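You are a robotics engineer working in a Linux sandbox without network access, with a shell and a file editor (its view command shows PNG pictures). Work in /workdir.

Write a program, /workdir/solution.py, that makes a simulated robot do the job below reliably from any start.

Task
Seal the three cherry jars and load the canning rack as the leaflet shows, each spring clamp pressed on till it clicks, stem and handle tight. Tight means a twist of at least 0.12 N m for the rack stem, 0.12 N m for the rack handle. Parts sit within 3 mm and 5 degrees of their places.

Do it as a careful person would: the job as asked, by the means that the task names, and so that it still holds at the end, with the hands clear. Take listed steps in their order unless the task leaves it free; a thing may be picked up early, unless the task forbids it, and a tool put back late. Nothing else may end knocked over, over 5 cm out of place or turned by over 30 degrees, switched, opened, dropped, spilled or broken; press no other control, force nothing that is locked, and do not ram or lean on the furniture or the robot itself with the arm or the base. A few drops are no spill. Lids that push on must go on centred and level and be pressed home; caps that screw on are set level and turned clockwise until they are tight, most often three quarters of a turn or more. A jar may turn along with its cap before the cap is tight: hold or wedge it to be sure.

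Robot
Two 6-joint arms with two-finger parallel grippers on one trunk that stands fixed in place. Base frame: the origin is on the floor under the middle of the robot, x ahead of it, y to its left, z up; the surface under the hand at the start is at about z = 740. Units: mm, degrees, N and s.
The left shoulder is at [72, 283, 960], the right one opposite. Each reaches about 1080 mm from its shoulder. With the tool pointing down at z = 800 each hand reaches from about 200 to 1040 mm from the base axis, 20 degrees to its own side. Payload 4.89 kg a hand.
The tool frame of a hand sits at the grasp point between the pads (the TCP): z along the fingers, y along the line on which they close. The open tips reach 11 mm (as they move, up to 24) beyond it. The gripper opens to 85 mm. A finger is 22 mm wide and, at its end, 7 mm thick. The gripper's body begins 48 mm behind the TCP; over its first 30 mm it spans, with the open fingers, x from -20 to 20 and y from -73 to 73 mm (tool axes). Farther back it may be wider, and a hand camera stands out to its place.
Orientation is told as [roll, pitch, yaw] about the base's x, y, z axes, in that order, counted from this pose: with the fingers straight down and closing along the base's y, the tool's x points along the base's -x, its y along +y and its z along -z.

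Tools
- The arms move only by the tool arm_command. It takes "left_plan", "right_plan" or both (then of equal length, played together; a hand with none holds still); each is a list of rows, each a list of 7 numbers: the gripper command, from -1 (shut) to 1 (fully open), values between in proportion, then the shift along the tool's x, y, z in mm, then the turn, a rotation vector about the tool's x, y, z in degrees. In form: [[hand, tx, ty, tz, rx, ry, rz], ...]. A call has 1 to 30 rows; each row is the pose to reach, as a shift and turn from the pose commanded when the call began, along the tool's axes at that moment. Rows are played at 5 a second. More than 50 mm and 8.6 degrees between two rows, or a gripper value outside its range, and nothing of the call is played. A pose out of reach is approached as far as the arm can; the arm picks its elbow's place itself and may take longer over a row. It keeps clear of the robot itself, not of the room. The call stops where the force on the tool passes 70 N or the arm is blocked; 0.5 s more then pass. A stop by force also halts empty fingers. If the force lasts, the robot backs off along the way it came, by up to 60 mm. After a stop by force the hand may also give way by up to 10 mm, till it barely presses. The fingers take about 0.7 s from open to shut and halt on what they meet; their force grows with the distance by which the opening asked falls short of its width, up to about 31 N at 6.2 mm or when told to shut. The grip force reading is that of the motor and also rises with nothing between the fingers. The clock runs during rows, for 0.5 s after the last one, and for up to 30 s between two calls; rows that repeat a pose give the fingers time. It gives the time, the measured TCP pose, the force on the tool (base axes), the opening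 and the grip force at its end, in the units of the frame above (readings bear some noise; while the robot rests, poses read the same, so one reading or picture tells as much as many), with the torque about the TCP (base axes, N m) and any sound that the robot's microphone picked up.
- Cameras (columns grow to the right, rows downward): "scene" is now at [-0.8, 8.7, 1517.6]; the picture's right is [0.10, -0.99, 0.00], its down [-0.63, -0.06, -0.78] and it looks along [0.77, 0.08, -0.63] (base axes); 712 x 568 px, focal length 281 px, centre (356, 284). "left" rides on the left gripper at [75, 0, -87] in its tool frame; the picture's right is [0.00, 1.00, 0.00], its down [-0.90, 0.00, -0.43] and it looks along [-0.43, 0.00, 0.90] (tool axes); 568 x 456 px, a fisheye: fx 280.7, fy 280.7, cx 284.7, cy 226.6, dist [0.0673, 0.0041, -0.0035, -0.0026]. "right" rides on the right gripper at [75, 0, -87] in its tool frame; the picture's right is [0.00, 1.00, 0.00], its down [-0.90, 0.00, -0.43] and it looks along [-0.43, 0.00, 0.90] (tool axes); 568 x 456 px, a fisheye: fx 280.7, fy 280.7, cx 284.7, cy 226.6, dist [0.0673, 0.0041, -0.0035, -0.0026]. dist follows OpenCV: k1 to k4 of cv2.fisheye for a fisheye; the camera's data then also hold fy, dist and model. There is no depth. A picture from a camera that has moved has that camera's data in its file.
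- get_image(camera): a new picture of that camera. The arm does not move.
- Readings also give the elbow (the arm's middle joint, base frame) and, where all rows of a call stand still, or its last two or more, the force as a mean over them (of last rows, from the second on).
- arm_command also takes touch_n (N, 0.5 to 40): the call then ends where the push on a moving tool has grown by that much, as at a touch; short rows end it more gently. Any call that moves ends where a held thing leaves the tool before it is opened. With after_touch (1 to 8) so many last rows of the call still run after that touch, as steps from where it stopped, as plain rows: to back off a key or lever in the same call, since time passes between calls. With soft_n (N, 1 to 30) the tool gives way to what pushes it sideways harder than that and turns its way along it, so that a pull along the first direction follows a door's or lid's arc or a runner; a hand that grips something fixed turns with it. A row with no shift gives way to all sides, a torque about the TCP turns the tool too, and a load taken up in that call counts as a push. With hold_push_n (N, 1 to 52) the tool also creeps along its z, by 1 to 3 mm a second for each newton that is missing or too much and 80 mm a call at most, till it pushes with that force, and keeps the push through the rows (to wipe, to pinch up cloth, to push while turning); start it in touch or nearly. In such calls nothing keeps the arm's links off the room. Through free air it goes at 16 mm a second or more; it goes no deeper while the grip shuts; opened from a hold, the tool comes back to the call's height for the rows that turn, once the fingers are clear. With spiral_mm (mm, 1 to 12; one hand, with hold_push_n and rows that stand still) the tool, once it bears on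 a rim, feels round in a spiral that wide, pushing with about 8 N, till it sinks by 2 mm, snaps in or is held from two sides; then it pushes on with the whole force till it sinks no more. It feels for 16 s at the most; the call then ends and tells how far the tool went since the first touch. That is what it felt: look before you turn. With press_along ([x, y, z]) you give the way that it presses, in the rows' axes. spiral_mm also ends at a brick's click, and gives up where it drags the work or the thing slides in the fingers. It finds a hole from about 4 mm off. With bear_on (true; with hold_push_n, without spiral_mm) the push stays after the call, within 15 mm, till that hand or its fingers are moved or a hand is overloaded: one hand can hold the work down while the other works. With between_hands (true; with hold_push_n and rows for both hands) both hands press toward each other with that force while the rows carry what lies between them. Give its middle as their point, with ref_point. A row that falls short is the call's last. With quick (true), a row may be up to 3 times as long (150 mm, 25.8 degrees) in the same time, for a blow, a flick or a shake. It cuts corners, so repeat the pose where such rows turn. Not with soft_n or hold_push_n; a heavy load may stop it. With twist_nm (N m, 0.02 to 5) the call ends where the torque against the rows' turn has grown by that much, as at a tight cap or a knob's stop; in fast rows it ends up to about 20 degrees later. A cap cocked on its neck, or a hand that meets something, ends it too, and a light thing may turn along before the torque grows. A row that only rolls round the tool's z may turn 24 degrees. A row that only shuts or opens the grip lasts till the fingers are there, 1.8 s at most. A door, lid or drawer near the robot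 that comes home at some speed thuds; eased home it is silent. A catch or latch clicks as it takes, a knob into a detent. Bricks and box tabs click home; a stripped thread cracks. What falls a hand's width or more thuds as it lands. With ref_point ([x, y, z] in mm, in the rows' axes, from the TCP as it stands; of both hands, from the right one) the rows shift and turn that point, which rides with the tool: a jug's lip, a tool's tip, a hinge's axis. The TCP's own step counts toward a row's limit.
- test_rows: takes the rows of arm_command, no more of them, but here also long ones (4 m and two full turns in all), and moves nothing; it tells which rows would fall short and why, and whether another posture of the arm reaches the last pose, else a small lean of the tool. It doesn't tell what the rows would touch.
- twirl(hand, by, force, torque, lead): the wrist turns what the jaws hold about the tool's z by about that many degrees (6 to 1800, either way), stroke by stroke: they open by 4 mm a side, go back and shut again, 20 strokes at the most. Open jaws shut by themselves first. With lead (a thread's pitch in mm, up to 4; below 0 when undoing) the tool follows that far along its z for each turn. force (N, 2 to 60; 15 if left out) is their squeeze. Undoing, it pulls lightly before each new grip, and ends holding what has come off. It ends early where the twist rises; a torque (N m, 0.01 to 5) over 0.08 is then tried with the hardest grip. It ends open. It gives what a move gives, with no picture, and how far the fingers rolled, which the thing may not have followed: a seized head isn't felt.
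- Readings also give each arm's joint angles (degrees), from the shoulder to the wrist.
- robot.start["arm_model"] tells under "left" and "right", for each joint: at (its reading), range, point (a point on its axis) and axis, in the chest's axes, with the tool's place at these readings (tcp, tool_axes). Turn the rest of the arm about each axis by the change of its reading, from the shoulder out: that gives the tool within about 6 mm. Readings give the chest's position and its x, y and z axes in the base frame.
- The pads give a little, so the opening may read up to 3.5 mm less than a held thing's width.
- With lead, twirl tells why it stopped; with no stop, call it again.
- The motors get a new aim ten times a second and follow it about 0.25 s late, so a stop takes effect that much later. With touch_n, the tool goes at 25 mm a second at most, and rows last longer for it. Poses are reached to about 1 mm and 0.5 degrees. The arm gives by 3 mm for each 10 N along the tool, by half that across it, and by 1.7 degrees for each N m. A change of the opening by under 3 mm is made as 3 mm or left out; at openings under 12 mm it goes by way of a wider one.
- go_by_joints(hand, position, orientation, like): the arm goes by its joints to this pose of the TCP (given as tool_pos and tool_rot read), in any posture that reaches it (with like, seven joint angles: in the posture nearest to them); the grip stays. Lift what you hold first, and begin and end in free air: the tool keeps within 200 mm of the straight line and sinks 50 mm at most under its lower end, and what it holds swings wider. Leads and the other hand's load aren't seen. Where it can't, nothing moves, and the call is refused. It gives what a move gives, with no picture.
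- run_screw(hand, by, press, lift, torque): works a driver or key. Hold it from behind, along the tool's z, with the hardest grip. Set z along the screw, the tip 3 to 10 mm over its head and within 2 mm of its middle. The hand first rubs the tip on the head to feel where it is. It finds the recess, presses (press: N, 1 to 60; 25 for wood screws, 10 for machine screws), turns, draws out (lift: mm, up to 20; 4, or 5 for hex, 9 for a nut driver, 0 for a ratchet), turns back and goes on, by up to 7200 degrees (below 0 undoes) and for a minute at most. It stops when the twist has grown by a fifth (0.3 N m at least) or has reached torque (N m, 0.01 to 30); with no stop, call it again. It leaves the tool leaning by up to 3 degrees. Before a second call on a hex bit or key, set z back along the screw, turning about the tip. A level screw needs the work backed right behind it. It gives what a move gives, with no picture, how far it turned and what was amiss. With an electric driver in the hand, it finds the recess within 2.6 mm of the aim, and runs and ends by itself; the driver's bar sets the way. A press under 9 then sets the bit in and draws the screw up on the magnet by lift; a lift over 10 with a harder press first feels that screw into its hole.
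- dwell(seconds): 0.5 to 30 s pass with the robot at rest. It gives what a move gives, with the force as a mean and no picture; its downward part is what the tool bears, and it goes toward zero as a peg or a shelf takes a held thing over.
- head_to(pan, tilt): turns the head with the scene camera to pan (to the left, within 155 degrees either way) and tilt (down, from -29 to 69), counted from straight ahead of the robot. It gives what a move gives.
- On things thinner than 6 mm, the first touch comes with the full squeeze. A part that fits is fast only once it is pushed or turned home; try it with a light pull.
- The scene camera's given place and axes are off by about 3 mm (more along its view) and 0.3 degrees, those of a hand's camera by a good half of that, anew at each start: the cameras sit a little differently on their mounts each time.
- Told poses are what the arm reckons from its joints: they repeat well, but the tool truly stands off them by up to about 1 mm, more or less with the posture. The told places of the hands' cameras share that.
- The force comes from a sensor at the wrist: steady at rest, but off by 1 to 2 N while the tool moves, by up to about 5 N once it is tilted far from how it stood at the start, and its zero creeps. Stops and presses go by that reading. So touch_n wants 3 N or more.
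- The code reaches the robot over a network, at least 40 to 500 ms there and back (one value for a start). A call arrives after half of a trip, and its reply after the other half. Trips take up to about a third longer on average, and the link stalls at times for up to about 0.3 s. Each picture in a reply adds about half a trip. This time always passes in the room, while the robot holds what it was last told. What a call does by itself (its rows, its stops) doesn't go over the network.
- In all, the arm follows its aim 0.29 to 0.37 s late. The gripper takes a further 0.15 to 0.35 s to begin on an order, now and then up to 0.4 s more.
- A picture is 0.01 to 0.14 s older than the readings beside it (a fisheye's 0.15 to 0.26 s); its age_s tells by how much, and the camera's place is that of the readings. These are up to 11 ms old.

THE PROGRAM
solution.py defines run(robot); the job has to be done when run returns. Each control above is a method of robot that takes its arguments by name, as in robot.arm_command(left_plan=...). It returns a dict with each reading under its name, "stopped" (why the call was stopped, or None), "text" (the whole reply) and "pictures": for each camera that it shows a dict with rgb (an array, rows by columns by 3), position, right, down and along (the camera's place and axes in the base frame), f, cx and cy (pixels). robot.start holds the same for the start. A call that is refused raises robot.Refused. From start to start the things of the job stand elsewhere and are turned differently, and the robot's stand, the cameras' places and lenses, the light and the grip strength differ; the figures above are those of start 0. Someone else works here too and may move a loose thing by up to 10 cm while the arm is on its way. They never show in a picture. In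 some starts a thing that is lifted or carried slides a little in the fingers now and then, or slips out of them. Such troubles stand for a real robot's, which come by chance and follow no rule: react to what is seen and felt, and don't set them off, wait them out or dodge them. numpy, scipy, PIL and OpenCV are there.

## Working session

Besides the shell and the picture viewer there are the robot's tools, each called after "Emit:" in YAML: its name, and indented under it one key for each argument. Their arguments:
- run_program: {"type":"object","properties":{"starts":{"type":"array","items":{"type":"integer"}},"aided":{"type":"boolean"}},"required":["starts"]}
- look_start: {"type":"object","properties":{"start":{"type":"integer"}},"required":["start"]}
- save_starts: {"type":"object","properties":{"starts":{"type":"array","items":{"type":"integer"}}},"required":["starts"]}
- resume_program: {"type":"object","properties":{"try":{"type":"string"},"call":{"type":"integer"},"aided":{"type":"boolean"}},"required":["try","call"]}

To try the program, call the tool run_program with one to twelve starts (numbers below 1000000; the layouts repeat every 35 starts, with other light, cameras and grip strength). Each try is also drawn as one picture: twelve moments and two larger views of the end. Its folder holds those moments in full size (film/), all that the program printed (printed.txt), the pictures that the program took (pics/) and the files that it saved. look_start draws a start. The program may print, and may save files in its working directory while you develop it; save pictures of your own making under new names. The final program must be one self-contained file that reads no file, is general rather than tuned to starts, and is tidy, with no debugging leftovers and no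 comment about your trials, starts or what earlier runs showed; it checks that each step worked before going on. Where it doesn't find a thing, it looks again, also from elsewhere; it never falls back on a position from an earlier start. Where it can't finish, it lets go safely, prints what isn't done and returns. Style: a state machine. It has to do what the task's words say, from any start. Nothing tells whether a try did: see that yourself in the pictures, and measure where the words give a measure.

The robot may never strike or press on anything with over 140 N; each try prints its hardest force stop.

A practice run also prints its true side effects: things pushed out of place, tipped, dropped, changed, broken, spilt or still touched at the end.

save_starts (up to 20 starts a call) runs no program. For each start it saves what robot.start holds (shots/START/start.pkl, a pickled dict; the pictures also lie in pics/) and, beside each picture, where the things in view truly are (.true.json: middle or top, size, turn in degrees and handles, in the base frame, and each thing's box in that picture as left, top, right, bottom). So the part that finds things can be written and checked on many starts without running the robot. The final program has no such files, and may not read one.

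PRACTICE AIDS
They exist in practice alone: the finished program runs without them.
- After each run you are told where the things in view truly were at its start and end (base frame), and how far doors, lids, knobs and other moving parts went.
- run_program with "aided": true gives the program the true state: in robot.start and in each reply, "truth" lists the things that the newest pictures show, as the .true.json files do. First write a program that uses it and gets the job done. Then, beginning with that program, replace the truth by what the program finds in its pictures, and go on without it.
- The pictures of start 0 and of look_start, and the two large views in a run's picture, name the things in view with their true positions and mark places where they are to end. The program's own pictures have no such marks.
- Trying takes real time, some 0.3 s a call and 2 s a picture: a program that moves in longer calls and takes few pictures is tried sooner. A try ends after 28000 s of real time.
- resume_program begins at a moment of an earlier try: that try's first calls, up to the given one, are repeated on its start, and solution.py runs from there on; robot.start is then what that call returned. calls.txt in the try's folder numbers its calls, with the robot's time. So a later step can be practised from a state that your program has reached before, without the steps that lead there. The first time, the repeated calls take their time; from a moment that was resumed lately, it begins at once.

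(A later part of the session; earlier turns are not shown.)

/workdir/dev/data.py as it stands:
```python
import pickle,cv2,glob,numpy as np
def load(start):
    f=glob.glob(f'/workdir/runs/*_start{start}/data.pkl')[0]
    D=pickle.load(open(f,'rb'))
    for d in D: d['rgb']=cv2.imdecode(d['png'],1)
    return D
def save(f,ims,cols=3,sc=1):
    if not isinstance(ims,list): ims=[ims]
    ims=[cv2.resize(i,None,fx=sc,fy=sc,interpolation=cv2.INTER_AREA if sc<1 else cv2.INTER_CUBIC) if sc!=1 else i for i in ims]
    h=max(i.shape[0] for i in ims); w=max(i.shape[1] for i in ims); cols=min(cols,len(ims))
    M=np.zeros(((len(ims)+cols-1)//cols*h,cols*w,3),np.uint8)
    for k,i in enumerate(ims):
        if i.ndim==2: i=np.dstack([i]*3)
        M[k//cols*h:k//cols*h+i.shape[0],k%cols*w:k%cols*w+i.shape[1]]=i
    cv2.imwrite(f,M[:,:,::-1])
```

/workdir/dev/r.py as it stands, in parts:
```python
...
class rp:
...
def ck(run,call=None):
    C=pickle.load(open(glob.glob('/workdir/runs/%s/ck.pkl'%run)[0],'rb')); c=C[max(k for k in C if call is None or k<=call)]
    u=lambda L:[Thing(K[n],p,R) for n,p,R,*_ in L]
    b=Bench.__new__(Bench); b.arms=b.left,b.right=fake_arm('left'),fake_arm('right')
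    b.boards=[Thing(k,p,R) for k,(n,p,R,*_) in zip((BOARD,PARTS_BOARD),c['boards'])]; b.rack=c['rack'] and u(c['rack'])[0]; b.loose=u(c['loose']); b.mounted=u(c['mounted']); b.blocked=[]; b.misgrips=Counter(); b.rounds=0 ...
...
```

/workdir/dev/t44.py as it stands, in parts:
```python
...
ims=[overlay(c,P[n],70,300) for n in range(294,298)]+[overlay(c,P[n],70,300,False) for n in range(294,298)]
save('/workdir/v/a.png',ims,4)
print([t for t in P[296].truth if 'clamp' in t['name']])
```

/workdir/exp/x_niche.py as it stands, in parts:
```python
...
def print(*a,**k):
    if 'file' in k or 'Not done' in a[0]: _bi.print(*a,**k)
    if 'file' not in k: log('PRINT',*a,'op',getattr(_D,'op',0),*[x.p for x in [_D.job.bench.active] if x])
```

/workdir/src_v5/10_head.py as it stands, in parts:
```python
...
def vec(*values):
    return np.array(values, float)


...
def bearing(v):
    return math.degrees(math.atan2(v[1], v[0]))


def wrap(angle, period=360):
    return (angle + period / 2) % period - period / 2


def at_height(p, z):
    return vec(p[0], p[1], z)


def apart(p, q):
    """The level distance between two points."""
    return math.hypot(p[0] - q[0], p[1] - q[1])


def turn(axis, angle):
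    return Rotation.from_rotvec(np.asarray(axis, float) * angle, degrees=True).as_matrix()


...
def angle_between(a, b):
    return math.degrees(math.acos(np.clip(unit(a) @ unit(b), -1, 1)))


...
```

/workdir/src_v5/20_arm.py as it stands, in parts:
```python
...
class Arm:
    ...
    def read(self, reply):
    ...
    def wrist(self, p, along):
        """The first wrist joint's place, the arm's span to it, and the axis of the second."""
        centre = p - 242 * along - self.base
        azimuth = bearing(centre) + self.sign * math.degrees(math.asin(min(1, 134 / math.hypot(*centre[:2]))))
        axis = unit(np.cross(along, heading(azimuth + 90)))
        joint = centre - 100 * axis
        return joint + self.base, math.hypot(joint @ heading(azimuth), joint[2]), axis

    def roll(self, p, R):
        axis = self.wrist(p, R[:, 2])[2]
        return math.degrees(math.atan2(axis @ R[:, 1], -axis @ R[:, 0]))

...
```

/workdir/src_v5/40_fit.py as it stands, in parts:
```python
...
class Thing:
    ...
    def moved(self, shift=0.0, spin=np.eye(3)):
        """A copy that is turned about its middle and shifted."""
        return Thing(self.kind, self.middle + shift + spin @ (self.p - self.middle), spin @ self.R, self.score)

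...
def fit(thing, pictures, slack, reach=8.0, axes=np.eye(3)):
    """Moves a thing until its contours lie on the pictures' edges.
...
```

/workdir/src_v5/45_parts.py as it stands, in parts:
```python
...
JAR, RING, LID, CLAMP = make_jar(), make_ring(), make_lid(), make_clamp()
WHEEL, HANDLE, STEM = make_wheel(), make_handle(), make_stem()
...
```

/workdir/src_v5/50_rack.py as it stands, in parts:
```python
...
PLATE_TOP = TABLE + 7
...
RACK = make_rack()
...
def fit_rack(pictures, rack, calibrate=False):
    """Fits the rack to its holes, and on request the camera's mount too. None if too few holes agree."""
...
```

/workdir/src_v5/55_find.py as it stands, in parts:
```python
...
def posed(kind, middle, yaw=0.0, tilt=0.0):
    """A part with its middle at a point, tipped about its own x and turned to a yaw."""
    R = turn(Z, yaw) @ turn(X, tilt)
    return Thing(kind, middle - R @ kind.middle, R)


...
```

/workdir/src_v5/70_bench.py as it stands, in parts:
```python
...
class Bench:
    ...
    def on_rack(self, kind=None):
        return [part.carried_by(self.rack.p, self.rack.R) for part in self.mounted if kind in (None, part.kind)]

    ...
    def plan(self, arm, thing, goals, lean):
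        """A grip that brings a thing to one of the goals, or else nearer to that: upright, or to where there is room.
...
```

View /workdir/runs/032_start140/film.png

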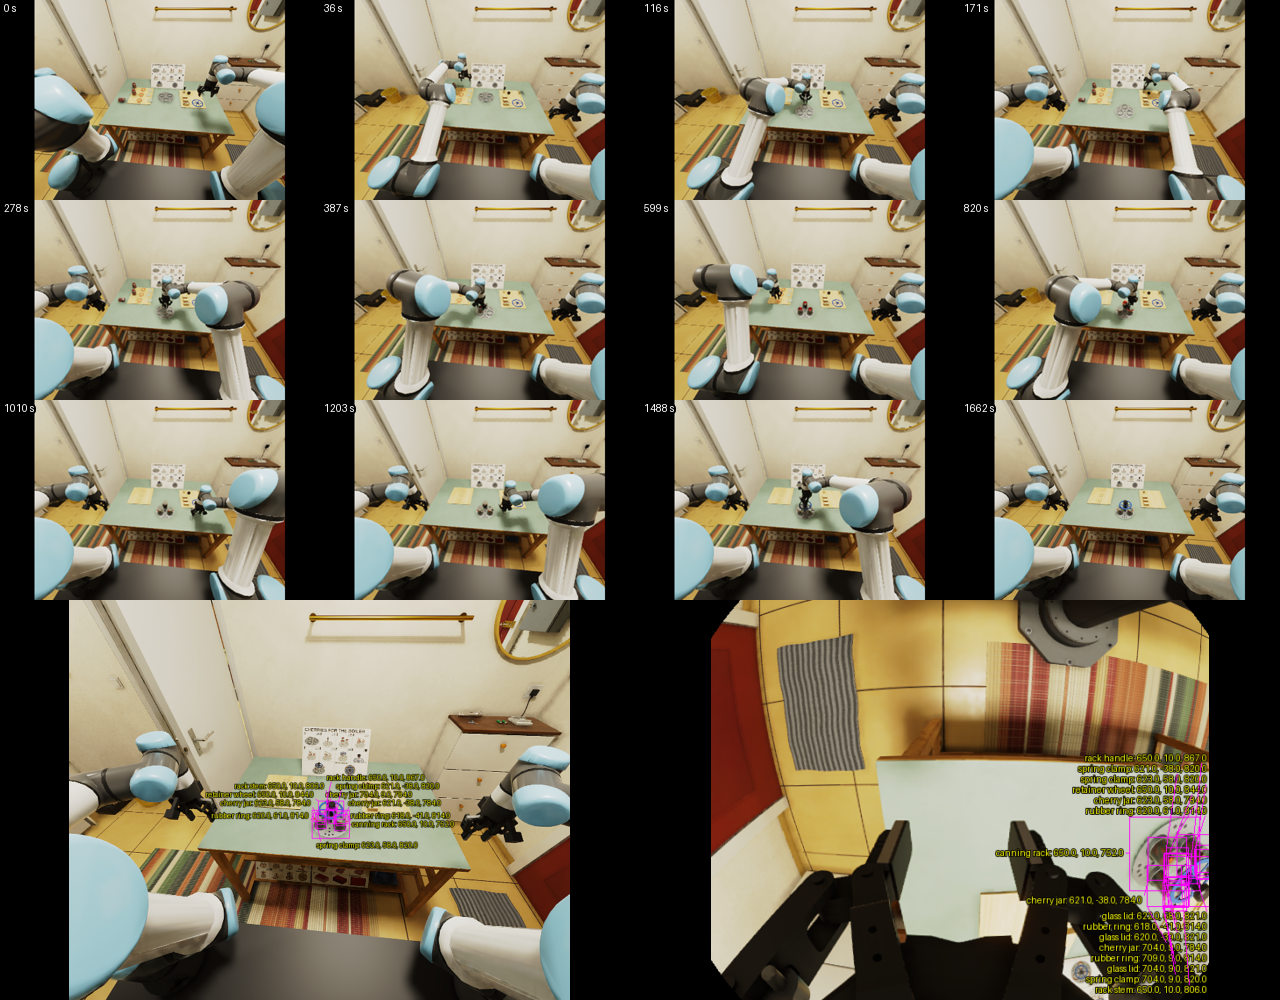

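```bash
cd /workdir; ls -l --time-style=+%H:%M runs/032_*/log.txt | awk '{print $6,$7}'; awk '/== HANDLE_TIGHT/{p=1} p' runs/032_start140/log.txt | cut -c1-160; echo; awk '/== JARS/{p=1} /== RINGS/{p=0} p' runs/032_start141/log.txt | grep -v 'push ' | cut -c1-200
```

```text
07:36 runs/032_start137/log.txt
07:48 runs/032_start138/log.txt
07:48 runs/032_start139/log.txt
07:43 runs/032_start140/log.txt
07:48 runs/032_start141/log.txt
07:40 runs/032_start142/log.txt
07:41 runs/032_start143/log.txt
07:42 runs/032_start144/log.txt
07:44 runs/032_start145/log.txt
08:04 runs/032_start146/log.txt
07:47 runs/032_start147/log.txt
07:48 runs/032_start148/log.txt
 935 == HANDLE_TIGHT t 1476
 939   push 12 rows 22 [648.7   9.6 891.3] roll 160 F [ 1.3  2.6 10.1] M [-9.  6.  1.] op 40.0
 944   push 12 rows 22 [648.1   9.1 890.6] roll 160 F [-2.9 -0.2 12.6] M [-12.   9.   2.] op 40.0
 949   push 12 rows 22 [647.9   9.1 890.1] roll 160 F [-0.8  0.5 11.9] M [-11.   4.   4.] op 39.7
 957   push 12 rows 22 [648.    9.3 890.5] roll 160 F [-3.1 -0.6 12.8] M [-15.  -3.   4.] op 39.7
 962   STOP stopped in row 13 (right hand): the torque grew by the amount asked; the command
 962   push 12 rows 22 [649.2  10.2 890.9] roll -5 F [-2.8 -0.2  1.3] M [ -3.  22. -17.] op 39.2
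 963   push 30 rows 5 [649.2  10.2 890.6] roll -6 F [-10.   -4.4  28.3] M [-17.  13.  -6.] op 39.2
 964   push 30 rows 5 [649.8  10.3 889.1] roll -5 F [-8.6 -3.1 27.7] M [-19.  10. -15.] op 38.7
 965   push 30 rows 5 [650.4  10.9 887.3] roll -4 F [-7.  -3.  29.6] M [-20.  11. -21.] op 38.7
 966   push 30 rows 5 [650.6  11.1 885.7] roll -3 F [-5.6 -2.8 26.9] M [-20.  11. -20.] op 38.7
 967   push 30 rows 5 [651.3  11.5 884. ] roll -2 F [-6.2 -2.7 28.6] M [-24.  10. -18.] op 38.4
 968   push 30 rows 5 [651.1  11.2 883. ] roll -2 F [-3.2 -0.2 28.2] M [-16.   6.  -8.] op 38.4
 969   push 30 rows 5 [651.6  11.2 881.3] roll -1 F [-3.6  0.  28.3] M [-22.   6.  -5.] op 38.1
 970   push 30 rows 5 [651.8  11.4 879.7] roll -1 F [-3.9 -0.1 28.4] M [-21.   6.  -3.] op 38.1
 971   push 30 rows 5 [652.1  11.6 878.2] roll 0 F [-4.4 -0.3 28.2] M [-15.   1.   4.] op 37.6
 972   push 30 rows 5 [652.4  11.5 876.5] roll 1 F [-1.7  0.  28.3] M [-13.   3.   9.] op 38.1
 973   push 30 rows 5 [651.9  11.4 874.8] roll 1 F [-0.7  0.7 28.2] M [-17.   0.  17.] op 38.1
 974   push 30 rows 5 [652.1  11.4 872.8] roll 2 F [-0.4  0.6 28.4] M [-16.   3.  16.] op 38.1
 980   STOP stopped in row 2 (right hand): the torque grew by the amount asked; the commande
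 980   push 12 rows 22 [648.6  10.5 890.9] roll -138 F [0.4 1.4 1.1] M [-12.  -3. -22.] op 38.4
 981   push 30 rows 5 [648.8  10.7 890.7] roll -138 F [-5.9 -2.8 30.6] M [-25.  15.  19.] op 38.4
 982   push 30 rows 5 [648.9  10.7 890.7] roll -138 F [-6.4 -3.  30.3] M [-22.   2.  20.] op 38.4
 983   push 30 rows 5 [648.8  10.8 890.6] roll -136 F [-6.3 -2.8 30.4] M [-25.  14.  19.] op 38.4
 984   push 30 rows 5 [648.8  10.8 890.6] roll -136 F [-6.3 -3.2 30.4] M [-17.   7.  19.] op 38.4
 985   push 30 rows 5 [648.9  10.8 890.5] roll -135 F [-6.4 -3.2 30.2] M [-18.   3.  20.] op 38.4
 986   push 30 rows 5 [649.   10.7 890.4] roll -134 F [-6.2 -3.2 30. ] M [-31.   2.  20.] op 38.4
 987   push 30 rows 5 [648.9  10.5 890.3] roll -134 F [-6.  -3.2 28.5] M [-18.  -1.  22.] op 38.4
 988   push 30 rows 5 [649.   10.5 890.2] roll -133 F [-6.4 -3.2 30.7] M [-23.  -1.  20.] op 38.4
 989   push 30 rows 5 [649.1  10.6 890.1] roll -132 F [-5.9 -3.  30.5] M [-22.   4.  17.] op 38.4
 990   push 30 rows 5 [649.   10.6 890. ] roll -131 F [-5.7 -2.7 28.9] M [-22.  15.  18.] op 38.4
 991   push 30 rows 5 [649.   10.6 890. ] roll -130 F [-6.2 -3.1 30.7] M [-21.   5.  22.] op 38.4
 992   push 30 rows 5 [649.   10.6 889.9] roll -129 F [-5.5 -2.8 28.8] M [-21.  19.  14.] op 38.4
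 996   STOP stopped in row 2 (right hand): the torque grew by the amount asked; the commande
 996   push 12 rows 22 [648.2   9.1 877.6] roll -164 F [-0.2 -2.   1.2] M [-11.  -9. -22.] op 38.1
 997   push 30 rows 5 [648.3   9.2 877.4] roll -164 F [-4.  -5.8 28.7] M [-20.   5.  19.] op 38.1
 998   push 30 rows 5 [648.3   9.2 877.3] roll -164 F [-4.6 -6.2 30.7] M [-18.   1.  19.] op 38.1
 999   push 30 rows 5 [648.3   9.3 877.3] roll -162 F [-4.7 -5.7 30.7] M [-25.  -2.  18.] op 38.1
1000   push 30 rows 5 [648.3   9.3 877.3] roll -162 F [-4.7 -6.3 30.6] M [-17.  -3.  19.] op 38.1
1001   push 30 rows 5 [648.3   9.3 877.2] roll -161 F [-4.3 -5.8 30.6] M [-18.   1.  19.] op 38.1
1002   push 30 rows 5 [648.3   9.3 877.2] roll -160 F [-4.7 -5.8 30.7] M [-24.  -1.  22.] op 38.1
1003   push 30 rows 5 [648.3   9.3 877.1] roll -160 F [-4.1 -3.1 30.5] M [-24.  -1.  20.] op 38.1
1004   push 30 rows 5 [648.3   9.3 877.1] roll -159 F [-4.  -2.9 30. ] M [-27.  -1.  21.] op 38.1
1005   push 30 rows 5 [648.3   9.4 877.1] roll -158 F [-3.9 -3.4 30.6] M [-18.  -1.  23.] op 38.1
1006   push 30 rows 5 [648.4   9.4 877.1] roll -157 F [-4.7 -3.4 30.7] M [-26. -19.  27.] op 38.1
1006  release [648.4   9.4 877.1] lean 0 F [-4.7 -3.4 30.7]
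1009 == CHECK t 1647
1016 PRINT Not done: the wheel has turned along with the handle. op 38.1 [682.9   7.5 937.4]
1016  check wheel [648.9   8.  837.6] t1 y86 s1.01 want wheel [649.1   7.9 838.5] t0 y89 s0.00
1019 END t 1662 pics 167 cpu 148

 184 == JARS t 335
 193  seen #43 jar [678.7 418.8 748. ] t0 y-0 s1.95
 196  seen #44 jar [678.3 418.8 748. ] t0 y1 s1.77
 196 GRASP jar hold 0 lean 0 cost 8 roll 12
 211  grasped op 54.3 err [-0.3  0.1 29.6]
 219 INSERT #46 jar [577.1  55.9 747. ] t0 y-30 s0.00 jar 
 229   touch [577.1  56.  747.1] short 5.1
 229   probe gap 0.09 off [0.1 0.3]
 229  release jar [577.1  56.  747.1] t0 y-30 s0.00 lean 0 F [ 0.1 -0.2 -2.4]
 236  confirm #48 jar OK seated 1.84 [ 0.2  0.4 -0.3] free 1.71 [ 0.2  0.3 -0.5] t1 dyaw 2 rack [604.3   9.5] 120
 236 == JARS t 408
 242  seen #50 jar [788.  389.7 748. ] t0 y-7 s2.01
 245  seen #51 jar [788.  389.8 748. ] t0 y-6 s1.92
 245 GRASP jar hold 0 lean 0 cost 8 roll 38
 258  grasped op 50.1 err [-0.2 -0.4 30.7]
 266 INSERT #53 jar [577.4 -37.3 747. ] t0 y-60 s0.00 jar 
 268   touch [578.2 -37.6 775. ] short 5.5
 268  insert FAILED
 269  locate with load
 275 INSERT #55 jar [577.4 -37.  747. ] t0 y-60 s0.00 jar 
 277   touch [577.7 -37.5 775.4] short 5.9
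 277  insert FAILED
 278 PRINT While seating the jars: the jar does not go into its place. op 55.6 [577.3 -37.2 876.3]
 284   touch [568.5 303.5 762.4] short 34.5
 284  release jar [568.5 303.5 762.4] t0 y-36 s0.00 lean 0 F [ 0.5 -1.  -2.2]
 287 == JARS t 477
 295  seen #57 jar [955.  455.8 765.8] t88 y-173 s1.29
 297   STOP stopped in row 7 (left hand): the arm was blocked; the commanded pose is now the
 297 PRINT While seating the jars: the left arm was stopped: stopped in row 7 (left hand): the arm was blocked; the commanded pose is now the measured one. op 55.6 [950.5 492.4 838.6]
 298 == JARS t 497
 307 find #58-61 jar 1 148@950,491,767
 311  seen #63 jar [955.  457.  765.9] t88 y-173 s1.33
 317  seen #65 jar [560.3 298.1 740. ] t0 y-38 s2.20
 320  seen #66 jar [560.3 298.3 740. ] t0 y-39 s1.93
 320 GRASP jar hold 0 lean 0 cost 8 roll 106
 325  grasped op 55.6 err [ 0.1  0.4 30.5]
 334 INSERT #68 jar [577.4 -37.2 747. ] t0 y-75 s0.00 jar 
 338   touch [577.9 -37.3 747. ] short 5.0
 338   probe gap -0.0 off [ 0.2 -0.3]
 338  release jar [577.9 -37.3 747. ] t0 y-74 s0.00 lean 0 F [ 0.3 -0.9 -2.4]
 344  confirm #70 jar OK seated 1.82 [ 0.4 -0.4  0.1] free 1.80 [1.6 0.7 0.1] t5 dyaw -2 rack [604.3   9.6] 120
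 344 == JARS t 563
 349  seen #72 jar [954.4 457.5 765.9] t88 y-174 s1.49
 351   STOP stopped in row 11 (left hand): the arm was blocked; the commanded pose is now th
 351 PRINT While seating the jars: the left arm was stopped: stopped in row 11 (left hand): the arm was blocked; the commanded pose is now the measured one. op 55.6 [946.  492.  842.3]
 352 == JARS t 578
 361 find #73-76 jar 1 151@950,491,767
 365  seen #78 jar [954.9 456.6 765.8] t88 y-173 s1.40
 369  seen #80 jar [955.  457.3 765.8] t88 y-174 s1.53
 372  seen #81 jar [955.3 456.5 765.8] t88 y-173 s1.55
 372 GRASP jar hold 1 lean 45 cost 34 roll 114
 377  grasped op 51.2 err [ 0.4  0.6 30.3]
 382   touch [568.1 304.1 740.7] short 12.9
 382  release jar [568.1 304.1 740.7] t0 y156 s0.00 lean 43 F [ 2.2 -1.2 -3.2]
 388  seen #82 jar [569.  304.9 740. ] t0 y156 s2.22
 391  seen #83 jar [569.2 304.9 740. ] t0 y-10 s1.98
 391 GRASP jar hold 0 lean 0 cost 8 roll 122
 396  grasped op 54.9 err [-0.  -0.2 30.1]
 405 INSERT #85 jar [658.6  10.1 747. ] t0 y-30 s0.00 jar 
 408   touch [658.8  10.5 747.2] short 5.2
 408   probe gap 0.2 off [0.2 0.1]
 408  release jar [658.8  10.5 747.2] t0 y-30 s0.00 lean 1 F [ 0.8  0.1 -3.4]
 415  confirm #87 jar OK seated 1.93 [ 1.  -0.4 -0.1] free 1.77 [ 3.4 -0.3  1. ] t5 dyaw -4 rack [604.4   9.6] 120
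```

```bash
cd /workdir/dev; cat > t47.py <<'EOF'
exec(open('r.py').read())
for s in range(137,149):
    run='032_start%d'%s; P=rp(run); C=pickle.load(open(f'/workdir/runs/{run}/ck.pkl','rb'))
    k=min(k for k,c in C.items() if c['state']=='HANDLE'); b=ck(run,k); out=[]
    for n in range(len(P)):
        if P.D[n]['call']<k-8: continue
        p=P[n]
        if apart(p.position,b.rack.p)>150: continue
        r=fit_rack([p],b.rack)
        if r is None: continue
        b.rack=posed(RACK,at_height(r.p,PLATE_TOP),r.yaw); w,=b.on_rack(WHEEL)
        f=max((fit(w.moved(0,turn(Z,a)),[p],(1,1,1,1,1,10),8) for a in(-8,0,8)),key=score_of)
        out.append('#%d r%.1f w%+.1f(%.1f)'%(n,r.yaw,wrap(f.yaw-w.yaw,60),f.score))
    print(s,*out)
EOF
python3 t47.py
```

```text
137 #135 r118.7 w+0.2(1.5) #136 r118.8 w+0.1(1.6) #137 r118.7 w+0.1(1.6) #145 r118.7 w+0.2(1.3)
138 #154 r118.9 w+0.4(1.5) #155 r118.9 w+0.4(1.6) #156 r118.8 w+0.5(1.6) #161 r118.9 w+0.0(1.2) #162 r118.8 w+0.5(1.1)
139 #182 r120.9 w+1.3(1.4) #183 r120.9 w+1.2(1.5) #184 r120.9 w+1.3(1.6)
140 #155 r124.1 w-2.5(1.5) #156 r124.1 w-2.5(1.6) #157 r124.1 w-2.5(1.6) #161 r124.1 w-2.6(1.1) #162 r124.1 w-2.6(1.2) #163 r124.1 w-2.4(1.2) #165 r118.9 w+5.7(0.9) #166 r118.7 w-8.7(1.1)
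141 #186 r120.0 w-2.9(1.5) #187 r120.0 w-3.2(1.6) #188 r119.9 w-3.1(1.6) #193 r119.9 w-3.2(1.4) #195 r115.0 w-3.6(1.4)
142 #155 r116.4 w+0.1(1.7) #157 r116.5 w+0.2(1.6) #158 r116.6 w-0.2(1.6) #162 r116.5 w-0.6(1.2) #163 r116.5 w+0.1(1.4) #164 r116.4 w+0.3(1.3)
143 #163 r-123.3 w+0.3(1.5) #164 r-123.2 w+0.1(1.7) #165 r-123.3 w+0.1(1.7) #168 r-123.2 w-5.5(0.8) #169 r-123.2 w-0.1(1.3) #170 r-123.4 w-0.9(1.4) #173 r-128.2 w+0.3(1.2) #174 r-128.1 w+0.3(1.3)
144 #158 r118.7 w+0.6(1.4) #159 r119.0 w+0.6(1.7) #160 r118.9 w+0.6(1.7) #166 r118.9 w+0.1(1.3) #167 r119.0 w+0.4(1.4) #168 r118.9 w+0.6(1.3)
145 #169 r118.2 w+2.0(1.5) #170 r118.4 w+1.9(1.6) #171 r118.2 w+2.1(1.7) #176 r118.2 w-0.7(0.9) #177 r118.1 w+2.3(1.2) #178 r118.1 w+2.1(1.3) #179 r118.3 w+2.1(1.3)
146 #193 r118.8 w+3.8(1.6) #194 r118.8 w+3.6(1.6) #198 r118.9 w+3.3(1.2) #199 r118.8 w+3.7(1.3) #200 r118.7 w+3.8(1.3)
147 #194 r-122.0 w-0.2(1.4) #196 r-122.0 w-0.2(1.6) #206 r-122.5 w+0.2(1.2) #210 r-128.8 w-0.3(1.1)
148 #160 r-122.7 w-1.0(1.4) #161 r-122.6 w-1.1(1.5) #162 r-122.7 w-1.0(1.6) #166 r-122.6 w-1.4(1.1) #168 r-122.6 w-1.1(1.1)
```

```bash
cd /workdir; ls runs/032_start141; sed -n '294,299p;349,353p' runs/032_start141/calls.txt | cut -c1-700; for s in 137 138 139 140 141 142 143 144 145 146 147 148; do echo $s $(awk '/== HANDLE_TIGHT/{p=1} p' runs/032_start$s/log.txt | grep 'push 12' | sed 's/.*\] roll.*op //' | tr '\n' ' ') '| z' $(awk '/== HANDLE_TIGHT/{p=1} p' runs/032_start$s/log.txt | grep 'push' | sed 's/^[^[]*\[//; s/\].*//' | awk '{print $3}' | sort -n | head -1) '| n30' $(awk '/== HANDLE_TIGHT/{p=1} p' runs/032_start$s/log.txt | grep -c 'push 30') '| stem n30' $(awk '/== STEM_TIGHT/{p=1} /== JARS/{p=0} p' runs/032_start$s/log.txt | grep -c 'push 30'); done
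```

```text
calls.txt
ck.pkl
film
film.png
log.txt
pics
pics.pkl
printed.txt
solution.py
294 490.5 s arm_command
295 490.6 s get_image
296 493.0 s arm_command
297 495.0 s arm_command
298 496.7 s arm_command
299 498.3 s arm_command
349 571.1 s get_image
350 573.4 s arm_command
351 576.1 s arm_command
352 577.8 s arm_command
353 579.4 s arm_command
137 39.6 39.6 39.6 39.6 38.9 37.9 38.4 38.4 | z 885.6 | n30 47 | stem n30 14
138 39.6 39.6 39.6 39.6 39.9 39.6 38.3 38.0 | z 871.7 | n30 48 | stem n30 11
139 38.7 38.4 38.4 38.4 38.0 38.4 38.0 | z 886.7 | n30 32 | stem n30 15
140 40.0 40.0 39.7 39.7 39.2 38.4 38.1 | z 872.8 | n30 34 | stem n30 13
141 39.6 39.6 39.6 39.6 39.6 39.3 38.4 38.7 | z 879.8 | n30 44 | stem n30 13
142 39.6 39.6 39.2 39.2 38.8 38.4 38.8 38.8 | z 888. | n30 46 | stem n30 11
143 38.5 38.5 38.2 38.5 38.9 38.5 | z 890.1 | n30 19 | stem n30 16
144 39.6 39.6 39.6 39.6 39.6 40.0 38.8 38.4 38.4 | z 870.2 | n30 57 | stem n30 13
145 38.0 38.0 38.0 38.0 38.0 38.0 | z 874.5 | n30 24 | stem n30 14
146 40.0 40.0 40.0 40.0 39.6 38.4 38.4 38.4 38.4 38.4 | z 888.7 | n30 71 | stem n30 15
147 38.3 38.3 38.3 38.3 38.3 38.3 | z 889.3 | n30 24 | stem n30 37
148 38.3 38.3 38.0 38.0 38.0 38.0 38.3 38.3 | z 877.3 | n30 46 | stem n30 17
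```

```bash
cd /workdir/dev; cat > t48.py <<'EOF'
exec(open('r.py').read())
P=rp('032_start141'); b=ck('032_start141',345); arm=b.left
for n in (57,72,80):
    p=P[n]; arm.p,arm.R=p.tool_p,p.tool_R
    j=Thing(JAR,vec(954.4,457.5,765.9),[t for t in ck('032_start141',352).loose+ck('032_start141',345).loose if t.kind is JAR and t.lies][0].R)
    b.loose=[t for t in b.loose if not(t.kind is JAR and t.lies)]+[j]
    g,up=b.plan(arm,j,[Thing(JAR,at_height(b.rack.p,747),np.eye(3))],21)
    print(n,'from',arm.p,'roll %.0f lean %.0f'%(arm.roll(arm.p,arm.R),angle_between(arm.R[:,2],-Z)),'to',g.p,JAR.holds.index(g.hold),'lean %.0f toward %.0f roll %.0f'%(angle_between(g.R[:,2],-Z),bearing(g.R[:,2]),arm.roll(g.p,g.R)),arm.wrist(g.p+65*Z,g.R[:,2]))
ims=[cv2.resize(P[n].rgb,None,fx=.8,fy=.8) for n in (57,58,72,81)]
save('/workdir/v/a.png',ims,2)
EOF
python3 t48.py; grep -c . ../runs/032_start141/printed.txt; ls ../runs/032_start141/film
```

```text
57 from [957.9 442.4 867.4] roll 90 lean 0 to [949.9 495.  773.8] 1 lean 35 toward -83 roll 109 (array([ 842.4,  595.6, 1055.4]), 796.3681590579957, array([ 0.9,  0.4, -0.2]))
72 from [913.2 461.1 865.9] roll 152 lean 0 to [949.8 496.3 773. ] 1 lean 45 toward -83 roll 114 (array([ 842.2,  626.7, 1038. ]), 801.6674641867174, array([ 0.9,  0.4, -0.3]))
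80 from [917.5 456.7 865.8] roll 146 lean 0 to [949.8 496.3 773. ] 1 lean 45 toward -83 roll 114 (array([ 842.2,  626.7, 1038. ]), 801.6674641867174, array([ 0.9,  0.4, -0.3]))
5
00_0s.png
01_78s.png
02_116s.png
03_188s.png
04_300s.png
05_459s.png
06_632s.png
07_869s.png
08_1073s.png
09_1324s.png
10_1546s.png
11_1888s.png
```

```bash
cd /workdir; grep -l crack runs/*/log.txt; echo '#### 142'; awk '/== CLAMP/{p=1} /== WHEEL/{p=0} p' runs/032_start142/log.txt | grep -v 'push \|probe\|touch' | cut -c1-170; echo '#### 146'; awk '/== LIDS/{p=1} /== CLAMP/{p=0} p' runs/032_start146/log.txt | grep -v 'push \|touch' | cut -c1-170 | head -120; sed -n '1,200p' runs/032_start146/log.txt | awk '/== RACK/{p=1} /== CAMERAS/{p=0} p' | cut -c1-170
```

```text
#### 142
 557 == CLAMP t 900
 565  seen #110 clamp [ 772.  -263.3  755. ] t90 y-106 s1.61
 565 PRINT While setting the clamps on: there is no room to take the clamp. op 56.0 [ 802.7 -258.7  826.5]
 566 == REVIEW t 918
 574 find #111-114 clamp 1 154@752,-258,755
 578  seen #116 clamp [ 772.3 -263.3  755. ] t90 y-106 s1.63
 585  review #119 lid OK seated 2.07 [0.6 1.2 0.6] free 1.89 [ 0.7  1.1 -0.7] t6 dyaw 1 rack [604.5 -44.2] 117
 585  review #119 lid OK seated 2.05 [0.8 0.1 0.2] free 1.99 [ 0.7  0.2 -0.8] t5 dyaw 2 rack [604.5 -44.2] 117
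 585  review #119 lid OK seated 1.85 [-0.2  0.2  0.4] free 1.86 [-0.1  0.2  0.3] t1 dyaw 1 rack [604.5 -44.2] 117
 585 == CLAMP t 941
 590  seen #121 clamp [ 834.  -370.3  755. ] t90 y161 s1.57
 593  seen #122 clamp [ 833.8 -370.5  755. ] t90 y160 s1.52
 593 GRASP clamp hold 1 lean 45 cost 34 roll -55
 598  grasped op 61.2 err [ 0.2  0.2 30.9]
 603  release clamp [ 567.4 -287.2  739.3] t0 y150 s0.00 lean 45 F [-0.7  1.   2. ]
 609  seen #123 clamp [ 567.2 -288.3  740. ] t0 y149 s1.46
 612  seen #124 clamp [ 567.1 -288.5  740. ] t0 y149 s1.42
 612 GRASP clamp hold 0 lean 0 cost 8 roll 31
 619  grasped op 14.0 err [-0.4 -0.6 29.6]
 626 INSERT #126 clamp [580.5   5.  804. ] t0 y-154 s0.00 jar [ 0.9 -0.6]
 639  release clamp [580.5   5.5 802.8] t0 y-153 s0.00 lean 1 F [ 0.  -0.4  0.8]
 645  confirm #128 clamp OK seated 1.62 [-0.4 -0.8 -0.1] free 1.62 [-1.2 -1.2  1.5] t2 dyaw -0 rack [604.5 -44.4] 116
 645 == CLICK t 1035
 649   HEARD : snap
 650 == CLAMP t 1046
 658  seen #130 clamp [ 771.9 -264.2  755. ] t90 y-106 s1.54
 661  seen #131 clamp [ 772.  -264.2  755. ] t90 y-106 s1.60
 661 GRASP clamp hold 4 lean 0 cost 46 roll 19
 666  grasped op 62.4 err [ 0.2 -0.3 29.5]
 671  release clamp [ 587.6 -294.2  747. ] t90 y-110 s0.00 lean 0 F [ 0.  -0.3  1. ]
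 677  seen #132 clamp [ 588.7 -294.   749.9] t89 y-107 s1.90
 680  seen #133 clamp [ 589.3 -294.1  747. ] t90 y-106 s1.59
 680 GRASP clamp hold 1 lean 45 cost 34 roll 18
 689  grasped op 61.6 err [ 0.   0.2 29.3]
 694  release clamp [ 567.7 -287.5  740.1] t0 y-130 s0.00 lean 45 F [ 1.9  0.1 -0.1]
 700  seen #134 clamp [ 567.6 -288.3  740. ] t0 y-130 s1.46
 703  seen #135 clamp [ 567.8 -288.5  740. ] t0 y-130 s1.48
 703 GRASP clamp hold 0 lean 0 cost 8 roll -50
 708  grasped op 14.0 err [-0.5  0.2 29.5]
 713 INSERT #137 clamp [574.9 -90.2 804. ] t0 y-153 s0.00 jar [-0.9  0.3]
 720  release clamp [575.1 -90.6 802.7] t0 y-153 s0.00 lean 0 F [-0.3  0.   1.7]
 726  confirm #139 clamp OK seated 1.62 [ 0.3 -0.8 -0.5] free 1.64 [-0.  -1.1 -0. ] t2 dyaw 0 rack [604.7 -44.4] 116
 726 == CLICK t 1164
 731   HEARD : snap
 732 == CLAMP t 1176
 740  seen #141 clamp [ 989.8 -364.9  750.9] t81 y-140 s1.61
 743  seen #142 clamp [ 990.  -364.4  750.9] t81 y-140 s1.54
 743 GRASP clamp hold 4 lean 35 cost 56 roll -133
 748  grasped op 62.9 err [ 0.6 -0.5 30.3]
 753  release clamp [ 567.8 -286.9  739.7] t0 y-170 s0.00 lean 46 F [0.8 1.2 0.5]
 759  seen #143 clamp [ 567.5 -288.6  740. ] t0 y-162 s1.40
 762  seen #144 clamp [ 567.5 -288.7  740. ] t0 y-162 s1.48
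 762 GRASP clamp hold 0 lean 0 cost 8 roll -18
 767  grasped op 14.0 err [-0.8  0.9 29.7]
 774 INSERT #146 clamp [660.5 -48.  804. ] t0 y-154 s0.00 jar [-1.2 -1.5]
 778  release clamp [660.4 -47.4 803.1] t0 y-154 s0.00 lean 0 F [-0.7  0.3  1.8]
 784  confirm #148 clamp OK seated 1.60 [-0.1 -0.6  0.1] free 1.60 [-0.4 -0.7  0.3] t2 dyaw -1 rack [604.6 -44.1] 117
 784 == CLICK t 1260
 788   HEARD : snap
#### 146
 435 == LIDS t 764
 443  seen #87 lid [722.9 257.7 748. ] t0 y-7 s2.11
 446  seen #88 lid [723.  257.8 748. ] t0 y-3 s2.16
 446 GRASP lid hold 0 lean 0 cost 8 roll 163
 451  grasped op 55.2 err [ 0.2 -0.1 30.3]
 459 INSERT #90 lid [579.8 102.4 815. ] t0 y44 s0.00 jar [0.5 0.1]
 462   probe gap 0.0 off [-0.4 -0.3]
 462  release lid [579.4 102.1 815. ] t0 y44 s0.00 lean 0 F [-0.2 -0.1  0. ]
 468  confirm #92 lid OK seated 2.14 [-0.4 -0.4  0.6] free 2.13 [-0.5 -0.5 -0.2] t2 dyaw -2 rack [606.2  54.6] 119
 468 == LIDS t 824
 475  seen #94 lid [808.9 230.6 748. ] t0 y2 s2.32
 478  seen #95 lid [808.9 230.6 748. ] t0 y3 s2.15
 478 GRASP lid hold 0 lean 0 cost 8 roll 116
 483  grasped op 56.0 err [-0.4  0.1 30.2]
 492 INSERT #97 lid [577.5   6.9 815. ] t0 y-16 s0.00 jar [-1.2  1.4]
 497   probe gap 0.0 off [0.2 0. ]
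 497  release lid [577.7   7.  815. ] t0 y-16 s0.00 lean 0 F [0.  0.1 0.4]
 503  confirm #99 lid OK seated 2.02 [ 0.3 -0.2  0.4] free 2.03 [ 0.4 -0.2  0.7] t2 dyaw 1 rack [606.1  54.8] 119
 503 == LIDS t 884
 509  seen #101 lid [906.7 220.4 748. ] t0 y-3 s2.31
 512  seen #102 lid [906.6 220.3 748. ] t0 y-3 s2.16
 512 GRASP lid hold 0 lean 0 cost 8 roll 131
 518  grasped op 55.2 err [-0.1  0.4 29.8]
 525 INSERT #104 lid [660.6  52.8 815. ] t0 y-16 s0.00 jar [-0.7 -0.1]
 538   probe gap 4.31 off [ 0.7 -0.1]
 548   probe gap 4.11 off [-0.5  0.1]
 560   probe gap 4.11 off [-0.2 -0.3]
 567   probe gap 4.41 off [-0.3  0.1]
 571   probe gap 4.21 off [ 0.  -0.4]
 571  insert FAILED
 572  locate with load
 578 INSERT #106 lid [661.1  52.9 815. ] t0 y-16 s0.00 jar [-1.2 -0.2]
 589   probe gap 4.21 off [-0.  -0.1]
 597   probe gap 4.41 off [0.5 0.1]
 609   probe gap 6.61 off [ 0.  -0.3]
 621   probe gap 6.61 off [0.6 0.3]
 625   probe gap 4.21 off [0.7 0.3]
 628   probe gap 4.01 off [ 0.4 -0. ]
 632   probe gap 4.11 off [-0.6  0.2]
 638   probe gap 6.71 off [0.1 0.3]
 639   STOP stopped in row 1 (left hand): the held thing left the tool; the commanded pose i
 639 PRINT While putting the lids on: the lid slipped out of the fingers. op 55.2 [660.8  51.9 852.5]
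 641 == REVIEW t 1066
 654 find #107-110 lid 1 217@706,1,750
 659  seen #112 lid [705.8   1.6 744.2] t9 y7 s2.38
 666  review #115 ring BAD seated 1.72 [ 0.1  0.7 -0.6] free 2.20 [ 0.1  0.7 -0.6] t1 dyaw 13 rack [606.2  54.9] 119
 666 PRINT A ring has been knocked out of its place. op 55.2 [612.8  -9.1 907. ]
 666  review #115 lid OK seated 2.04 [-0.4 -0.5  0.3] free 1.98 [-0.2 -0.6 -0.3] t4 dyaw 3 rack [606.2  54.9] 119
 666  review #115 lid OK seated 1.94 [ 0.3 -0.   0.5] free 1.75 [0.6 0.2 0.3] t2 dyaw 2 rack [606.2  54.9] 119
 666 == RINGS t 1094
 671  seen #117 ring [660.7  54.1 812.6] t1 y12 s2.39
 674  seen #118 ring [660.8  54.1 812.5] t1 y12 s2.29
 674 GRASP ring hold 0 lean 0 cost 14 roll 150
 679  grasped op 9.9 err [-0.1 -0.3 30.2]
 681 INSERT #119 ring [661.5  53.8 813. ] t0 y-1 s0.00 jar [-0.3 -1.2]
 684   probe gap -1.09 off [0. 0.]
 684  release ring [661.5  53.7 811.9] t0 y-1 s0.00 lean 1 F [ 0.1 -0.5  1.5]
 690  confirm #121 ring OK seated 2.04 [ 0.3  0.3 -0.4] free 2.07 [ 0.3  0.2 -0.5] t2 dyaw -1 rack [606.7  54.8] 119
 690 == LIDS t 1135
 698  seen #123 lid [706.    2.  744.2] t9 y0 s1.95
 703  seen #124 lid [706.1   1.8 744.3] t9 y4 s2.09
 703 GRASP lid hold 0 lean 6 cost 11 roll 5
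 708  grasped op 56.0 err [-0.2  0.6 29.4]
 713  release lid [568.2 344.  740.5] t0 y32 s0.00 lean 3 F [ 0.  -0.5  0.1]
 719  seen #125 lid [568.5 343.6 740. ] t0 y2 s1.78
 722  seen #126 lid [568.6 343.4 740. ] t0 y4 s1.87
 722 GRASP lid hold 0 lean 0 cost 8 roll 7
 727  grasped op 55.6 err [-0.  -0.1 30.4]
 734 INSERT #128 lid [661.5  54.4 815. ] t0 y-16 s0.00 jar [-0.1 -1.4]
 737   probe gap 5.71 off [ 0.5 -0.3]
 747   probe gap 5.81 off [0.3 0. ]
 753   probe gap 5.51 off [0.5 0. ]
 765   probe gap 5.52 off [ 0.1 -0.4]
 769   probe gap 5.6 off [ 0.1 -0.1]
 769  insert FAILED
 770  locate with load
 776 INSERT #130 lid [663.   53.8 815. ] t0 y-16 s0.00 jar [-1.  -2.5]
 787   probe gap 5.71 off [ 0.3 -0.4]
 791   probe gap 5.71 off [-0.2  0.1]
 794   probe gap 5.61 off [ 0.4 -0.7]
 797   probe gap 5.62 off [-0.  -0.4]
 809   probe gap 5.8 off [ 0.1 -0.5]
 821   probe gap 5.71 off [-0.4  0.3]
 833   probe gap 5.71 off [ 0.4 -0.7]
 845   probe gap 5.52 off [ 0.3 -0.7]
 857   probe gap 5.5 off [0.2 0.1]
 861   probe gap 5.8 off [-0.4 -0. ]
 873   probe gap 5.92 off [ 0.4 -0.3]
 885   probe gap 5.61 off [ 0.7 -0.4]
 892   probe gap 5.51 off [-0.3  0.6]
 904   probe gap 5.73 off [ 0.6 -0.2]
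 912   probe gap 5.5 off [0.3 0.1]
 924   probe gap 5.62 off [ 0.1 -0.3]
 929   probe gap 5.6 off [ 0. -0.]
 934   probe gap 5.8 off [ 0.1 -0.2]
 938   probe gap 5.42 off [0. 0.]
 938  insert FAILED
 939 PRINT While putting the lids on: the lid does not go into its place. op 55.6 [662.   55.9 878.5]
 944  release lid [567.5 344.  752.4] t180 y176 s0.00 lean 0 F [ 0.4 -0.3  0.5]
 947 == REVIEW t 1457
 955  review #133 ring OK seated 2.12 [ 1.6 -0.3 -0.1] free 2.10 [ 1.7 -0.4  0.1] t1 dyaw -1 rack [606.2  54.6] 119
 955  review #133 lid OK seated 2.04 [-0.4 -0.3  0.4] free 2.05 [-0.5 -0.3 -0. ] t2 dyaw -3 rack [606.2  54.6] 119
 955  review #133 lid OK seated 1.97 [0.3 0.1 0.6] free 1.96 [ 0.4  0.3 -0.4] t7 dyaw -1 rack [606.2  54.6] 119
 955 == LIDS t 1466
 960  seen #135 lid [566.9 337.1 751. ] t180 y-1 s1.85
 963  seen #136 lid [567.  337.4 751. ] t180 y-7 s1.90
 963 GRASP lid hold 1 lean 61 cost 42 roll 28
 968  grasped op 55.6 err [-0.2  0.4 29.7]
 973  release lid [565.  348.6 766.6] t72 y43 s0.00 lean 47 F [-0.1  0.3  0.5]
 979  seen #137 NOT lid [564.8 349.  766.6] t72 y43 s0.00
 987 find #138-141 lid 1 212@548,367,746
 991  seen #143 lid [548.3 367.6 740. ] t0 y1 s2.05
 993  seen #144 lid [548.3 367.8 740. ] t0 y-1 s2.10
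 996  seen #145 lid [548.1 367.8 740. ] t0 y0 s2.09
 996 GRASP lid hold 0 lean 0 cost 8 roll 70
1001  grasped op 55.2 err [-0.1 -0.2 30. ]
1008 INSERT #147 lid [663.4  53.5 815. ] t0 y14 s0.00 jar [-1.9 -2.9]
1011   probe gap 0.1 off [ 0.  -0.2]
1011  release lid [663.4  53.3 815.1] t0 y14 s0.00 lean 0 F [-0.1 -0.4  0.8]
1017  confirm #149 lid OK seated 2.10 [-0.7 -0.   0.4] free 2.08 [-0.7  0.1  0.3] t1 dyaw 1 rack [606.2  54.6] 119
  42 == RACK t 50
  47 GRASP rack hold 0 lean 0 cost 8 roll -33
  52 PRINT While setting the rack within reach: the fingers did not close on the rack. op 0.0 [826.4  22.1 777.1]
  53 == RACK t 99
  58 GRASP rack hold 0 lean 0 cost 8 roll -31
  63  grasped op 7.6 err [ 0.7 -0.1 30.2]
  66   touch [603.   55.  746.9] short 11.9
  66  release rack [603.   55.  746.9] t0 y120 s0.00 lean 0 F [ 0.3 -0.7 -4.5]
  69 == RACK t 126
```

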